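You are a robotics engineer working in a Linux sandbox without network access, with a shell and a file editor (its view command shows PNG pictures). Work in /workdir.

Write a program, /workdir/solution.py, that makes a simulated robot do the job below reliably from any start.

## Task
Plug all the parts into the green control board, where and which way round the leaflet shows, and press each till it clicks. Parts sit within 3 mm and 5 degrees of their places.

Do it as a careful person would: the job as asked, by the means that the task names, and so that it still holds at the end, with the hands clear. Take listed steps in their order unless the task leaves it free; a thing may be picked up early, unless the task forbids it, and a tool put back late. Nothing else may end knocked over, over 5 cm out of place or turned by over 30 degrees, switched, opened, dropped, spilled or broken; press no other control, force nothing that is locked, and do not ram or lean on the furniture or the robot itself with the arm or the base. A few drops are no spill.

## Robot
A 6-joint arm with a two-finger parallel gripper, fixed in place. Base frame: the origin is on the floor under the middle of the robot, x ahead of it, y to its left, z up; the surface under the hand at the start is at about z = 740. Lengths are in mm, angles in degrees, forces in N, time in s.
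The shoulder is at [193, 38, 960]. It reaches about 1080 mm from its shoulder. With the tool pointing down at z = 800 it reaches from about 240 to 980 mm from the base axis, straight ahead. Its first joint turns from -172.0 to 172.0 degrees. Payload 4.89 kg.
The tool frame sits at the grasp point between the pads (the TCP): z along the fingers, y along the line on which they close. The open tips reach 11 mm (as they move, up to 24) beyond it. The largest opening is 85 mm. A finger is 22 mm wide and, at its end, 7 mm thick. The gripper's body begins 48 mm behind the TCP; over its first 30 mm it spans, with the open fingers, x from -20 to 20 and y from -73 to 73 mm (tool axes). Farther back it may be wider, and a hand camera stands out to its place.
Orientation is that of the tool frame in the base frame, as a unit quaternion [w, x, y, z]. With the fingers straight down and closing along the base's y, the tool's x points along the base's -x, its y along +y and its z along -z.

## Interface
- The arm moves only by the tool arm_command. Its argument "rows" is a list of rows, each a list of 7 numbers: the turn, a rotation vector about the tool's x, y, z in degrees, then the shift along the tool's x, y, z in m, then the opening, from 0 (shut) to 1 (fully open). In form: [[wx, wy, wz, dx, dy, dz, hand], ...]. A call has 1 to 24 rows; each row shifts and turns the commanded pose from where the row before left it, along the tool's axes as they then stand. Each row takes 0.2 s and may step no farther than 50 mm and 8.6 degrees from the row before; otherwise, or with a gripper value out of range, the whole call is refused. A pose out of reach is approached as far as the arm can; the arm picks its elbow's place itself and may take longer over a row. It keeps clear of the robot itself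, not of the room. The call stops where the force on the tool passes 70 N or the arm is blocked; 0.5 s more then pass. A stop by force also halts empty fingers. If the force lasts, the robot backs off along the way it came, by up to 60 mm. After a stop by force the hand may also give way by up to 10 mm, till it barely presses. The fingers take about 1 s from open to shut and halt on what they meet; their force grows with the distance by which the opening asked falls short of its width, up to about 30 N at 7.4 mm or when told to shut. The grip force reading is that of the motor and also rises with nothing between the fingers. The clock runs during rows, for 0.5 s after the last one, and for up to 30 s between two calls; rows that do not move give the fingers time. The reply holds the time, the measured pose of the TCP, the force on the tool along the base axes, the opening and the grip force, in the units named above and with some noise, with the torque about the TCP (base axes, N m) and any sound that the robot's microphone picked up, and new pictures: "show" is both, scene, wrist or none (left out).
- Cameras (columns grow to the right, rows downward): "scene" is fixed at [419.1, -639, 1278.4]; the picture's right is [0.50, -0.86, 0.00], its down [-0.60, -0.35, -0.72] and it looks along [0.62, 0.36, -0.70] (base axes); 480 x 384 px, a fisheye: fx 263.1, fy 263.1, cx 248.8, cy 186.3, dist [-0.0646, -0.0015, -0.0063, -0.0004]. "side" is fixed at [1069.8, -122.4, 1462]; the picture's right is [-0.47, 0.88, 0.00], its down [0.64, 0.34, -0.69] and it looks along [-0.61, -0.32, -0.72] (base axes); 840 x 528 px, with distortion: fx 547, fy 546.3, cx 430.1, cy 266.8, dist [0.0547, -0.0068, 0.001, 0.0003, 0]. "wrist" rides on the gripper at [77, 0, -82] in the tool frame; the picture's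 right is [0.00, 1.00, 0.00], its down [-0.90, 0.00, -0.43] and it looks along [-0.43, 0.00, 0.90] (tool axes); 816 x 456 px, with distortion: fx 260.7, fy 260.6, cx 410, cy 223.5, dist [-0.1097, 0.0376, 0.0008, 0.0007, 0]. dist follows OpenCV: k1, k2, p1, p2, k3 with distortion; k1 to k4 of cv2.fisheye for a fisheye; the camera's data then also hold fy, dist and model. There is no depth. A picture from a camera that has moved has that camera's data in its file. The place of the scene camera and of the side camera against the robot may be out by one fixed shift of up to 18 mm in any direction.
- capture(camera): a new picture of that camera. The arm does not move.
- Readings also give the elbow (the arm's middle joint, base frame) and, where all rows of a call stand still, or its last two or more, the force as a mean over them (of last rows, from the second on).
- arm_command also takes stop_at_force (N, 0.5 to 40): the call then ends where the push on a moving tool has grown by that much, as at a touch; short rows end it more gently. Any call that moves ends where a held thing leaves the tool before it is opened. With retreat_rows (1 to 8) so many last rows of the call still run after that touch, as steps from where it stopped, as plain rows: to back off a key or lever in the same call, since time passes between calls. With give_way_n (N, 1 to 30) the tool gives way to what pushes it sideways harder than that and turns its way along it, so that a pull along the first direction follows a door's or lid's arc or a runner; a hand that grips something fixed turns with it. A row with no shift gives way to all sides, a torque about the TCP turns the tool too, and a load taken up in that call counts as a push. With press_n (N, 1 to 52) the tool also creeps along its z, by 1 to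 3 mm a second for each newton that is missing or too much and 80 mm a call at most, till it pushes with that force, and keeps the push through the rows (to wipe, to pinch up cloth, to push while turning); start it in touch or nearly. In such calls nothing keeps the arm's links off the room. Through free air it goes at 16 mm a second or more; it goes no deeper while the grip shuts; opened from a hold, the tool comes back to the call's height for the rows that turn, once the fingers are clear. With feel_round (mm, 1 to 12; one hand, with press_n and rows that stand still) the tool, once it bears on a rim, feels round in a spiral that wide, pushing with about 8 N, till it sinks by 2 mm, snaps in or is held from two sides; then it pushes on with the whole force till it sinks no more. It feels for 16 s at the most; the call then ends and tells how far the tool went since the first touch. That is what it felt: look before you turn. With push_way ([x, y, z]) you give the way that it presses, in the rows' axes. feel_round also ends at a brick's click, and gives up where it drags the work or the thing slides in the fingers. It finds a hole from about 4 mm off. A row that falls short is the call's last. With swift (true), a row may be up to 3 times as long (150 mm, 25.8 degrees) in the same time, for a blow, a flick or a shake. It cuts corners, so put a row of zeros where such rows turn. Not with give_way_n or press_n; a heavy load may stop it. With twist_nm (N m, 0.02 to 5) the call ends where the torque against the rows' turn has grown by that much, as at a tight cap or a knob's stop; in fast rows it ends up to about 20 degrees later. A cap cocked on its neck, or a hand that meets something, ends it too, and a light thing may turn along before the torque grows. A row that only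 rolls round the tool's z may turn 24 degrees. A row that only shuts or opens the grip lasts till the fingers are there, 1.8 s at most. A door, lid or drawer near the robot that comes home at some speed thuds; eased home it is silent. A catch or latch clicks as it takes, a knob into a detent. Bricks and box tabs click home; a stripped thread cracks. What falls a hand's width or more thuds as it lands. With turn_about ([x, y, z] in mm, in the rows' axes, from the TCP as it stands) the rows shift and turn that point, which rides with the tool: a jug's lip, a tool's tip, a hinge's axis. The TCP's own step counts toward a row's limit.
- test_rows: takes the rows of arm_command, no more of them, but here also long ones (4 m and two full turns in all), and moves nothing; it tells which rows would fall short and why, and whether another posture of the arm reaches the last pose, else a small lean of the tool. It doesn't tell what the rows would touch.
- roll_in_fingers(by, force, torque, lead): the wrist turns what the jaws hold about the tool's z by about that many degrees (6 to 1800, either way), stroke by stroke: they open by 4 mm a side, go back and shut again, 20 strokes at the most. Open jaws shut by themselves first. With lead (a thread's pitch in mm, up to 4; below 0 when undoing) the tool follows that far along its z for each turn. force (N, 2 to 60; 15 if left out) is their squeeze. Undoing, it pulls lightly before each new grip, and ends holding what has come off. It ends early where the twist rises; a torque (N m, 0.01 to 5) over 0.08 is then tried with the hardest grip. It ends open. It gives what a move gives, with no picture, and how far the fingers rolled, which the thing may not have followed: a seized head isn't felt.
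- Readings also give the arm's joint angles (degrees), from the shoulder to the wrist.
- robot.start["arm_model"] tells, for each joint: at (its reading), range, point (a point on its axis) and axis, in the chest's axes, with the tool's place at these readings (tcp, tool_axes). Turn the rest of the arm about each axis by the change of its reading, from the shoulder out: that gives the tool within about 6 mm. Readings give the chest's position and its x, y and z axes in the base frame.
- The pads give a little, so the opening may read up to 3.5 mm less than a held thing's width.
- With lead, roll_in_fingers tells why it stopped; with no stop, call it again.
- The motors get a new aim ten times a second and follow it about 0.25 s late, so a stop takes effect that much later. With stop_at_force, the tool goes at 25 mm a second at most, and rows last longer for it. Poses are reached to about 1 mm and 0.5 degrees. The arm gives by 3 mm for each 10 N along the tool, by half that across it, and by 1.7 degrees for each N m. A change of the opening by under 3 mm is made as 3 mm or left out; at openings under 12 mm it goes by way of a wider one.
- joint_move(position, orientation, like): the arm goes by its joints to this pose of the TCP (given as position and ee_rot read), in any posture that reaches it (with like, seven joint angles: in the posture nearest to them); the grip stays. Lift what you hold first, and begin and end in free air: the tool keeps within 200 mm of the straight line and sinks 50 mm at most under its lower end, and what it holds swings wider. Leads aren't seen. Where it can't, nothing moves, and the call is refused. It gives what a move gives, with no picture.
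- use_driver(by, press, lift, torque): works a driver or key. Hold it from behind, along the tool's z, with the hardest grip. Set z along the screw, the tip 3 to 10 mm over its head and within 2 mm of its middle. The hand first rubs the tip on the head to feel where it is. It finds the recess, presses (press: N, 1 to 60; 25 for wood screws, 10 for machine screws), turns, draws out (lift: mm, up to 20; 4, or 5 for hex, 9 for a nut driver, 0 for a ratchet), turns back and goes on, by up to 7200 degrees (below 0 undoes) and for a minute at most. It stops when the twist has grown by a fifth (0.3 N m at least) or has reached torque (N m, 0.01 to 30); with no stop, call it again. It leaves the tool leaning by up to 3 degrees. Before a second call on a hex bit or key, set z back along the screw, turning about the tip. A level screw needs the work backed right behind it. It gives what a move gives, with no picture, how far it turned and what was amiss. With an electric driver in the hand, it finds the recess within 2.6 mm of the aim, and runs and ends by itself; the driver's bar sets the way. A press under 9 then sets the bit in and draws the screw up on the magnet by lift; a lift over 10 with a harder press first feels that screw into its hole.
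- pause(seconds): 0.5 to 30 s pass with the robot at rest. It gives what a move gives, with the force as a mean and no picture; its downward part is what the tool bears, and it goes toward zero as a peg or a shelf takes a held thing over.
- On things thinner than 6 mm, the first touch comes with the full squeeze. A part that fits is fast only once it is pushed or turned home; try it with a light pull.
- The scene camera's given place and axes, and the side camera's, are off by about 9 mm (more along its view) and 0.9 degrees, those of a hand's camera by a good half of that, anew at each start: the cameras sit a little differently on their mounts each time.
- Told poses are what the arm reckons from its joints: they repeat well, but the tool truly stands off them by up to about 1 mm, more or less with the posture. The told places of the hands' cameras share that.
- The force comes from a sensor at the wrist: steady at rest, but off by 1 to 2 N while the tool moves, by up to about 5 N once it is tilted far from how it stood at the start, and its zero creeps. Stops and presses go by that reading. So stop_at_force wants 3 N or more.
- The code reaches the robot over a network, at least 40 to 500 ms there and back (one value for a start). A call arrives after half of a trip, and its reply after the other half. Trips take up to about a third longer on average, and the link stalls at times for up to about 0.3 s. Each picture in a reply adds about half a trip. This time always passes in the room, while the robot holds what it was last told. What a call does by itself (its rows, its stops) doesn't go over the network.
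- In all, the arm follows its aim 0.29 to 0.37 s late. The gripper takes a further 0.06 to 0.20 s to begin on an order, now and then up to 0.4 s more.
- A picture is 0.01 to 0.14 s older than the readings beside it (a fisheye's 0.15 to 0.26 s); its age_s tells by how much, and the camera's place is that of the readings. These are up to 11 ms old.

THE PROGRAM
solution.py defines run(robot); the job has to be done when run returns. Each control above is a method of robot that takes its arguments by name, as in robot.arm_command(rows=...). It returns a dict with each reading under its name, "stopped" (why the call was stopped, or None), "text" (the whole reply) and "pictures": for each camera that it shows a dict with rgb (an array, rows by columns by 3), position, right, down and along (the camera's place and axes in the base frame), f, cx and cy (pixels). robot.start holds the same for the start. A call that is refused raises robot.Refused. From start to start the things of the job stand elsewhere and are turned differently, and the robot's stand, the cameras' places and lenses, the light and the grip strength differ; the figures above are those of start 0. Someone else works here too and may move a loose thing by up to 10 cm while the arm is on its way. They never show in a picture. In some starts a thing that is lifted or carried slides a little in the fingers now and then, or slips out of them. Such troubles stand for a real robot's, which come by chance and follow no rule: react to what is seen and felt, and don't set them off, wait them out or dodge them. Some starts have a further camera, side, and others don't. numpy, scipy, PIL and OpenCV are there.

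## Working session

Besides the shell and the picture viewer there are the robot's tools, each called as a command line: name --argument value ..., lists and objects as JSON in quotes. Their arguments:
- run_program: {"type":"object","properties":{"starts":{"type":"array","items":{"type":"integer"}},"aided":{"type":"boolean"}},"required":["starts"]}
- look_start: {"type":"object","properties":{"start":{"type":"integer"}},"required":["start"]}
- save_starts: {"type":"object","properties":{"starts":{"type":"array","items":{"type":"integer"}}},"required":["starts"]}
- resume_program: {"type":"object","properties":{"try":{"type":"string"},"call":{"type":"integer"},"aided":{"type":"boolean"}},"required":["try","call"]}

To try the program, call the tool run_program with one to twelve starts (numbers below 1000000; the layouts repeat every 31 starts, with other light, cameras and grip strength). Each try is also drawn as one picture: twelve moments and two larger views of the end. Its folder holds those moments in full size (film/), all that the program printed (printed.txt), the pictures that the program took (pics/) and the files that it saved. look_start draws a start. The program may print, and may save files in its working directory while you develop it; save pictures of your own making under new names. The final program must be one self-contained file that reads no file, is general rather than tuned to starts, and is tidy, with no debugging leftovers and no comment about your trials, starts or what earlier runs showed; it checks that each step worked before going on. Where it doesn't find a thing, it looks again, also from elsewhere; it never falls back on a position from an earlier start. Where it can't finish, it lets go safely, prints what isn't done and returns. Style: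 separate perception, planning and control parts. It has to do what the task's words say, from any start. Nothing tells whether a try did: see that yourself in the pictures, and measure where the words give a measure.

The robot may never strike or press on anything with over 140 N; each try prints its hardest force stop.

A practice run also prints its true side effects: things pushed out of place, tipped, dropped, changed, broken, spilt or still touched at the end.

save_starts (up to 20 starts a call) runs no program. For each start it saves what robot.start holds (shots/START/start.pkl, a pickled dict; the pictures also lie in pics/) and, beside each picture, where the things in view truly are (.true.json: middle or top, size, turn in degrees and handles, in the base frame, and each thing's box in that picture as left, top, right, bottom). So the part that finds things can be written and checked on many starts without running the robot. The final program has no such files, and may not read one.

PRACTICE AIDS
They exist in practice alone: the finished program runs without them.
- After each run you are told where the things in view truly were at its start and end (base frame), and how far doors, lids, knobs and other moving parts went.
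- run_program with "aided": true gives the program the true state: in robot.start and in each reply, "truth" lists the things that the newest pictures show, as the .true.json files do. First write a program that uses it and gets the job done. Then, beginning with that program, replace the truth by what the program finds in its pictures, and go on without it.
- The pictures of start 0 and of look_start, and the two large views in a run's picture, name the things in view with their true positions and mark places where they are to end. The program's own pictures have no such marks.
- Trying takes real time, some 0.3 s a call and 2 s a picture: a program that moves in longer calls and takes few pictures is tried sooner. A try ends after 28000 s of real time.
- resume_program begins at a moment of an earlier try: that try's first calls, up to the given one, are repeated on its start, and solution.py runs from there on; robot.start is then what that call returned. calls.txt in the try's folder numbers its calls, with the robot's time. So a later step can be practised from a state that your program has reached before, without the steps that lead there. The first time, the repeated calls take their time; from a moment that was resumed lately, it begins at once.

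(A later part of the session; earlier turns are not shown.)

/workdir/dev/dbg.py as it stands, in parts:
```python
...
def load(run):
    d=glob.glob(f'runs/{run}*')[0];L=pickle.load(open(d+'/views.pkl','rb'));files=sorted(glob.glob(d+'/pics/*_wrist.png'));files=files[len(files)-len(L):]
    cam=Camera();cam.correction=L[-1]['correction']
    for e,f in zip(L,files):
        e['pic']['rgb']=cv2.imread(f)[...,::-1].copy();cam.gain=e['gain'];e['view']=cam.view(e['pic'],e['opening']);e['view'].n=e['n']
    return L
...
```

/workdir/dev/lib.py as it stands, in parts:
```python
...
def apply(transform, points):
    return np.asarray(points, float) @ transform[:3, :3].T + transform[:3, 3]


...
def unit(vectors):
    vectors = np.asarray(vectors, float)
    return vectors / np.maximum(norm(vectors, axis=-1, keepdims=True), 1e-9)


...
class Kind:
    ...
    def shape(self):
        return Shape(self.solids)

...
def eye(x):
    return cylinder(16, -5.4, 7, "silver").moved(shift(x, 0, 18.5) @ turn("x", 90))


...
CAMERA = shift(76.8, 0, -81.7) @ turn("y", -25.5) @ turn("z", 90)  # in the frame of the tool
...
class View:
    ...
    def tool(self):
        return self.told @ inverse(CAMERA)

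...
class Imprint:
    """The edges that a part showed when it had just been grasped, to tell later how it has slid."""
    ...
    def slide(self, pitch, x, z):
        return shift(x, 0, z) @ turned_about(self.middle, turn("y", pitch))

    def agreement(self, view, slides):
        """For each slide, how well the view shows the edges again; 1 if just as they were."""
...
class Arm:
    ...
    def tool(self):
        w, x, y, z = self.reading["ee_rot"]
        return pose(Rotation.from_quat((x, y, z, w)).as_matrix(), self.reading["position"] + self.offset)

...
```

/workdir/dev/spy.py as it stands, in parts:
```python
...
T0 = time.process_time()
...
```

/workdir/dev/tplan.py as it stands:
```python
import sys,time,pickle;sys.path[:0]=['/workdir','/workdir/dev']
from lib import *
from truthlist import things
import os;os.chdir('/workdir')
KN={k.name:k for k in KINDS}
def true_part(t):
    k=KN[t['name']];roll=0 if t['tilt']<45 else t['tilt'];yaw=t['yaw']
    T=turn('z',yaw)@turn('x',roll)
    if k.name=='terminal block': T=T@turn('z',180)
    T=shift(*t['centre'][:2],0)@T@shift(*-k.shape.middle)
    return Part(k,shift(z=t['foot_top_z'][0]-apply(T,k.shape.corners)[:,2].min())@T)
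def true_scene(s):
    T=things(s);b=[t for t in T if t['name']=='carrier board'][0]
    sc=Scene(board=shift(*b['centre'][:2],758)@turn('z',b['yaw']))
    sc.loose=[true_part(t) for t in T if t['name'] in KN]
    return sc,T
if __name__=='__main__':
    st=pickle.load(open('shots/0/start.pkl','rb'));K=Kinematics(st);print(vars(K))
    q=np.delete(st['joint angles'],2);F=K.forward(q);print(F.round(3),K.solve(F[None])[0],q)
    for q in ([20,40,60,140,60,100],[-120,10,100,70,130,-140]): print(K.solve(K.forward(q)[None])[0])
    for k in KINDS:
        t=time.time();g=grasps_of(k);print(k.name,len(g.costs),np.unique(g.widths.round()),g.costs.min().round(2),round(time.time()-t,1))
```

View /workdir/pics/m.png

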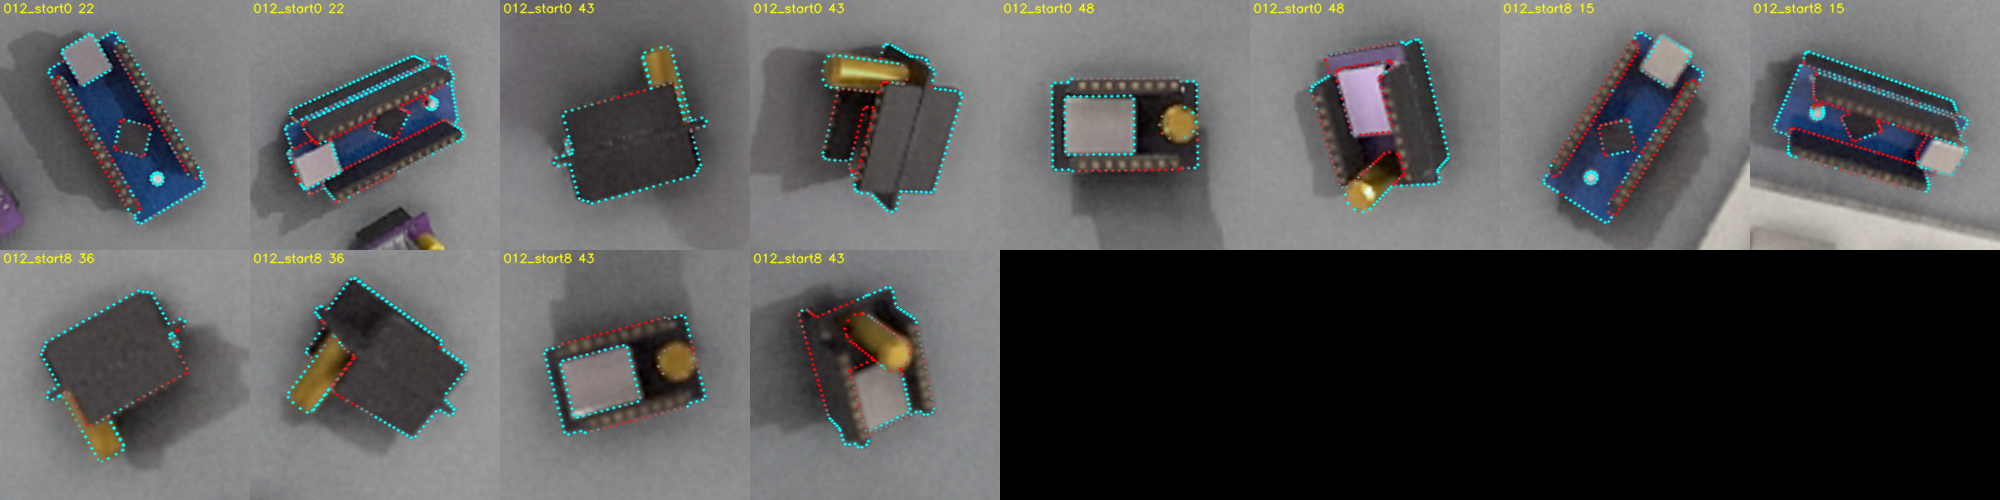

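```bash
cd /workdir && cat > dev/t10.py <<'EOF'
import sys;sys.path.insert(0,'/workdir/dev')
from dbg import *
for run in sys.argv[1:]:
    L=load(run);print(run)
    for i,e in enumerate(L):
        if not e['hold']: continue
        k=KN[e['hold'][0]];v=e['view']
        if 'pick' in e['who']: im=Imprint(k.shape,e['hold'][1],v);T0=e['hold'][1];continue
        t=time.time()
        sight=unit(im.middle-CAMERA[:3,3])[[0,2]];acr=np.array([sight[1],-sight[0]])
        G=np.array([(p,*(a*acr+b*sight),a,b) for p in range(-20,21,10) for a in np.arange(-14,14.1,.4) for b in range(-12,13,3)])
        S=np.array([im.slide(*g[:3]) for g in G]);sc=im.agreement(v,S);z=im.agreement(v,np.eye(4)[None])[0];j=sc.argmax()
        far=np.abs(G[:,3])>1.5;far&=G[:,0]==0;jf=np.flatnonzero(far)[sc[far].argmax()]
        tr=[t_ for t_ in (e['truth'] or []) if t_['name']==k.name and 'centre' in t_];mid=apply(v.tool@T0,k.shape.middle)
        d=(min(tr,key=lambda t_:norm(t_['centre']-mid))['centre']-mid)@v.tool[:3,:3] if tr else None
        print(f'{i:3} {k.name:17} n {len(im.points):4} zero {z:.2f} best {sc[j]:.2f} {G[j]} far {sc[jf]:.2f} {G[jf][3:]} true {d} {time.time()-t:.1f}s')
EOF
python3 dev/t10.py 012_start0 012_start8
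```

```text
012_start0
 25 processor module  n 2413 zero 0.58 best 0.58 [0. 0. 0. 0. 0.] far 0.29 [1.6 9. ] true [0.37 0.1  0.98] 1.2s
 26 processor module  n 2413 zero 0.63 best 0.63 [0. 0. 0. 0. 0.] far 0.34 [1.6 6. ] true [0.21 0.12 0.61] 1.2s
 27 processor module  n 2413 zero 0.61 best 0.61 [0. 0. 0. 0. 0.] far 0.32 [1.6 6. ] true [-0.37 -0.22  0.53] 1.2s
 32 motor driver      n 1712 zero 0.81 best 0.81 [0. 0. 0. 0. 0.] far 0.65 [ 1.6 12. ] true [-0.26  0.77  1.31] 0.9s
 33 motor driver      n 1712 zero 0.79 best 0.79 [0. 0. 0. 0. 0.] far 0.64 [ 1.6 12. ] true [-0.39  0.72  1.09] 0.8s
 34 motor driver      n 1712 zero 0.77 best 0.77 [0. 0. 0. 0. 0.] far 0.64 [-1.6  9. ] true [-0.36  0.77  1.16] 1.0s
 39 motor driver      n 1728 zero 0.84 best 0.84 [0. 0. 0. 0. 0.] far 0.65 [ 1.6 12. ] true [-0.46  0.59  1.29] 0.9s
 40 motor driver      n 1728 zero 0.82 best 0.82 [0. 0. 0. 0. 0.] far 0.65 [ 1.6 12. ] true [-0.35  0.58  1.14] 1.0s
 41 motor driver      n 1728 zero 0.83 best 0.83 [0. 0. 0. 0. 0.] far 0.67 [-1.6  6. ] true [0.12 0.17 1.39] 0.9s
 46 radio module      n 2072 zero 0.62 best 0.62 [0. 0. 0. 0. 0.] far 0.23 [ 3.2 -3. ] true [-0.05 -0.57  1.17] 1.1s
 51 radio module      n 1759 zero 0.76 best 0.76 [0. 0. 0. 0. 0.] far 0.36 [-1.6 12. ] true [0.28 0.18 1.11] 0.9s
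 52 radio module      n 1759 zero 0.71 best 0.71 [0. 0. 0. 0. 0.] far 0.36 [-1.6 12. ] true [ 0.57 -0.05  1.24] 0.9s
 53 radio module      n 1759 zero 0.63 best 0.63 [ 0.   -0.32 -0.24 -0.4   0.  ] far 0.39 [-1.6  9. ] true [0.14 0.87 0.22] 1.0s
 60 relay             n  761 zero 0.60 best 0.72 [20.   -2.14  9.61  4.    9.  ] far 0.52 [-14.  12.] true [-0.48 -0.06 -0.49] 0.5s
 61 relay             n  761 zero 0.72 best 0.80 [20.   -2.14  9.61  4.    9.  ] far 0.63 [-5.2 12. ] true [-1.15  0.22 -0.48] 0.4s
 62 relay             n  761 zero 0.70 best 0.83 [20.   -2.14  9.61  4.    9.  ] far 0.61 [-5.2  6. ] true [-0.93 -0.13 -0.79] 0.5s
 67 terminal block    n 1103 zero 0.81 best 0.81 [0. 0. 0. 0. 0.] far 0.23 [-1.6 12. ] true [ 0.14 -0.04  0.1 ] 0.6s
 68 terminal block    n 1103 zero 0.78 best 0.78 [0. 0. 0. 0. 0.] far 0.27 [-1.6 12. ] true [ 1.   -0.07  0.35] 0.6s
 69 terminal block    n 1103 zero 0.19 best 0.64 [ 0.   -2.52 -1.98 -3.2   0.  ] far 0.64 [-3.2  0. ] true [-0.52  0.47 -2.86] 0.6s
 74 terminal block    n 1158 zero 0.85 best 0.85 [0. 0. 0. 0. 0.] far 0.21 [ 1.6 12. ] true [ 0.21 -0.91 -0.78] 0.6s
 79 terminal block    n  770 zero 0.72 best 0.72 [0. 0. 0. 0. 0.] far 0.45 [-4.  3.] true [ 0.48 -0.35  0.47] 0.5s
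 80 terminal block    n  770 zero 0.70 best 0.70 [0. 0. 0. 0. 0.] far 0.36 [4. 6.] true [ 0.74 -0.01  0.57] 0.5s
 81 terminal block    n  770 zero 0.63 best 0.63 [0. 0. 0. 0. 0.] far 0.41 [-4.  0.] true [0.43 0.14 0.05] 0.5s
 86 blade fuse        n  589 zero 0.73 best 0.74 [10.    0.32  0.24  0.4   0.  ] far 0.58 [ 12.4 -12. ] true [-3.59  0.32 -5.98] 0.4s
 87 blade fuse        n  589 zero 0.79 best 0.80 [10.    0.32  0.24  0.4   0.  ] far 0.57 [11.6 12. ] true [-3.44  0.47 -6.88] 0.4s
 88 blade fuse        n  589 zero 0.44 best 0.55 [20.    1.83 -2.38  0.   -3.  ] far 0.51 [-13.6  12. ] true [-4.21 -0.3  -6.82] 0.4s
 93 display module    n 3879 zero 0.82 best 0.82 [0. 0. 0. 0. 0.] far 0.53 [ 1.6 12. ] true [0.52 0.51 0.92] 2.2s
 94 display module    n 3879 zero 0.82 best 0.82 [0. 0. 0. 0. 0.] far 0.53 [1.6 9. ] true [-0.19  0.27  1.03] 1.8s
 95 display module    n 3879 zero 0.79 best 0.79 [0. 0. 0. 0. 0.] far 0.55 [1.6 3. ] true [0.41 0.68 0.31] 2.0s
100 buzzer            n  765 zero 0.61 best 0.61 [0. 0. 0. 0. 0.] far 0.22 [-9.6  6. ] true [-0.37  0.23  1.41] 0.5s
101 buzzer            n  765 zero 0.47 best 0.47 [0. 0. 0. 0. 0.] far 0.22 [13.6 12. ] true [-0.22  0.19  1.46] 0.5s
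102 buzzer            n  765 zero 0.06 best 0.46 [ 0.   -0.34 -7.68 -4.8  -6.  ] far 0.46 [-4.8 -6. ] true [ 0.37 -0.21 -6.52] 0.5s
107 distance sensor   n 1341 zero 0.72 best 0.75 [0.   0.31 0.26 0.4  0.  ] far 0.36 [  1.6 -12. ] true [1.54 0.12 1.39] 0.7s
108 distance sensor   n 1341 zero 0.59 best 0.65 [10.   -0.71  3.32  1.6   3.  ] far 0.36 [  1.6 -12. ] true [ 0.76 -0.39  1.02] 0.7s
109 distance sensor   n 1341 zero -0.07 best 0.37 [20.   -9.37 -0.06 -7.2   6.  ] far 0.35 [-8.8  3. ] true [-0.17  0.26  0.46] 0.7s
012_start8
 18 processor module  n 2448 zero 0.69 best 0.69 [0. 0. 0. 0. 0.] far 0.34 [1.6 6. ] true [ 0.25  0.54 -0.75] 1.2s
 19 processor module  n 2448 zero 0.67 best 0.67 [0. 0. 0. 0. 0.] far 0.32 [1.6 0. ] true [ 0.22  0.85 -0.91] 1.2s
 20 processor module  n 2448 zero 0.66 best 0.66 [0. 0. 0. 0. 0.] far 0.32 [  1.6 -12. ] true [-0.36  0.91 -1.31] 1.2s
 25 motor driver      n 1712 zero 0.62 best 0.62 [0. 0. 0. 0. 0.] far 0.41 [1.6 9. ] true [ 0.55  0.27 -1.14] 0.9s
 26 motor driver      n 1712 zero 0.56 best 0.56 [0.   0.32 0.24 0.4  0.  ] far 0.39 [ 1.6 12. ] true [ 0.96  0.42 -0.69] 0.8s
 27 motor driver      n 1712 zero 0.56 best 0.56 [0. 0. 0. 0. 0.] far 0.37 [1.6 9. ] true [ 0.94  0.31 -0.42] 0.9s
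 32 motor driver      n 1092 zero 0.82 best 0.82 [0. 0. 0. 0. 0.] far 0.67 [ 1.6 12. ] true [ 0.14 -0.14 -0.54] 0.6s
 33 motor driver      n 1092 zero 0.84 best 0.84 [0. 0. 0. 0. 0.] far 0.71 [ 1.6 12. ] true [ 0.66 -0.41 -0.91] 0.6s
 34 motor driver      n 1092 zero 0.81 best 0.81 [0. 0. 0. 0. 0.] far 0.74 [ 1.6 12. ] true [ 0.43  0.59 -0.45] 0.6s
 39 radio module      n 1751 zero 0.61 best 0.61 [0. 0. 0. 0. 0.] far 0.25 [ 1.6 12. ] true [ 0.09 -0.24 -0.46] 0.9s
 46 radio module      n 1542 zero 0.61 best 0.61 [0. 0. 0. 0. 0.] far 0.40 [ 1.6 12. ] true [ 0.34 -0.9  -1.38] 0.8s
 47 radio module      n 1542 zero 0.56 best 0.56 [0. 0. 0. 0. 0.] far 0.38 [ 1.6 12. ] true [-0.07 -0.42 -1.44] 0.8s
 48 radio module      n 1542 zero 0.57 best 0.57 [0. 0. 0. 0. 0.] far 0.36 [ 1.6 12. ] true [ 0.62 -0.81 -2.01] 0.8s
 53 relay             n  837 zero 0.68 best 0.77 [10.   -5.56 10.75  1.6  12.  ] far 0.52 [ 1.6 12. ] true [ 0.18  0.67 -1.6 ] 0.5s
 54 relay             n  837 zero 0.55 best 0.68 [10.   -5.56 10.75  1.6  12.  ] far 0.44 [ 1.6 12. ] true [-0.02  0.48 -1.8 ] 0.5s
 55 relay             n  837 zero -0.01 best 0.27 [-10.    13.68  -1.42  10.4   -9.  ] far 0.26 [11.2 -6. ] true [-0.32  0.98 -1.35] 0.5s
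 60 relay             n  609 zero 0.68 best 0.68 [0. 0. 0. 0. 0.] far 0.49 [ -1.6 -12. ] true [ 1.09 -0.8  -2.39] 0.4s
 61 relay             n  609 zero 0.75 best 0.75 [0. 0. 0. 0. 0.] far 0.63 [ -1.6 -12. ] true [ 0.67 -0.42 -2.44] 0.4s
 62 relay             n  609 zero 0.79 best 0.81 [10.   -0.01  3.61  2.    3.  ] far 0.52 [ -1.6 -12. ] true [ 0.5  -0.7  -2.54] 0.4s
 67 terminal block    n  973 zero 0.73 best 0.73 [0. 0. 0. 0. 0.] far 0.24 [ 1.6 12. ] true [ 1.42  1.35 -1.41] 0.6s
 68 terminal block    n  973 zero 0.61 best 0.61 [0. 0. 0. 0. 0.] far 0.34 [-8.8 -6. ] true [ 1.6   0.75 -1.7 ] 0.6s
 69 terminal block    n  973 zero 0.36 best 0.50 [ 0.   -4.34  4.22 -0.8   6.  ] far 0.29 [-13.6   9. ] true [ 1.19  1.18 -2.31] 0.5s
 74 terminal block    n  941 zero 0.72 best 0.72 [0. 0. 0. 0. 0.] far 0.27 [ -8. -12.] true [ 0.05 -0.6  -1.55] 0.5s
 75 terminal block    n  941 zero 0.71 best 0.73 [20.    1.12  4.55  3.6   3.  ] far 0.33 [ 3.6 -9. ] true [ 0.36 -0.76 -1.26] 0.6s
 76 terminal block    n  941 zero 0.12 best 0.69 [20.   2.4  5.5  5.2  3. ] far 0.60 [1.6 0. ] true [ 2.38 -0.78 -3.92] 0.6s
 84 display module    n 2134 zero 0.87 best 0.87 [0. 0. 0. 0. 0.] far 0.55 [-1.6  0. ] true [-0.34  0.48 -0.98] 1.1s
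 85 display module    n 2134 zero 0.85 best 0.85 [0. 0. 0. 0. 0.] far 0.54 [-1.6  0. ] true [-0.36  0.61 -0.98] 1.1s
 86 display module    n 2134 zero 0.79 best 0.79 [0. 0. 0. 0. 0.] far 0.58 [-1.6  0. ] true [-0.39  0.79 -1.55] 1.2s
 94 distance sensor   n 1803 zero 0.68 best 0.69 [10.   -1.5   6.29  2.4   6.  ] far 0.36 [13.2 -3. ] true [ 0.72 -0.21 -1.21] 0.9s
 95 distance sensor   n 1803 zero 0.68 best 0.71 [10.   -1.5   6.29  2.4   6.  ] far 0.32 [ 1.6 12. ] true [ 0.06  0.05 -0.7 ] 0.9s
 96 distance sensor   n 1803 zero 0.63 best 0.66 [20.    3.92  2.77  4.8   0.  ] far 0.31 [1.6 6. ] true [ 0.22 -0.12 -1.05] 0.9s
```

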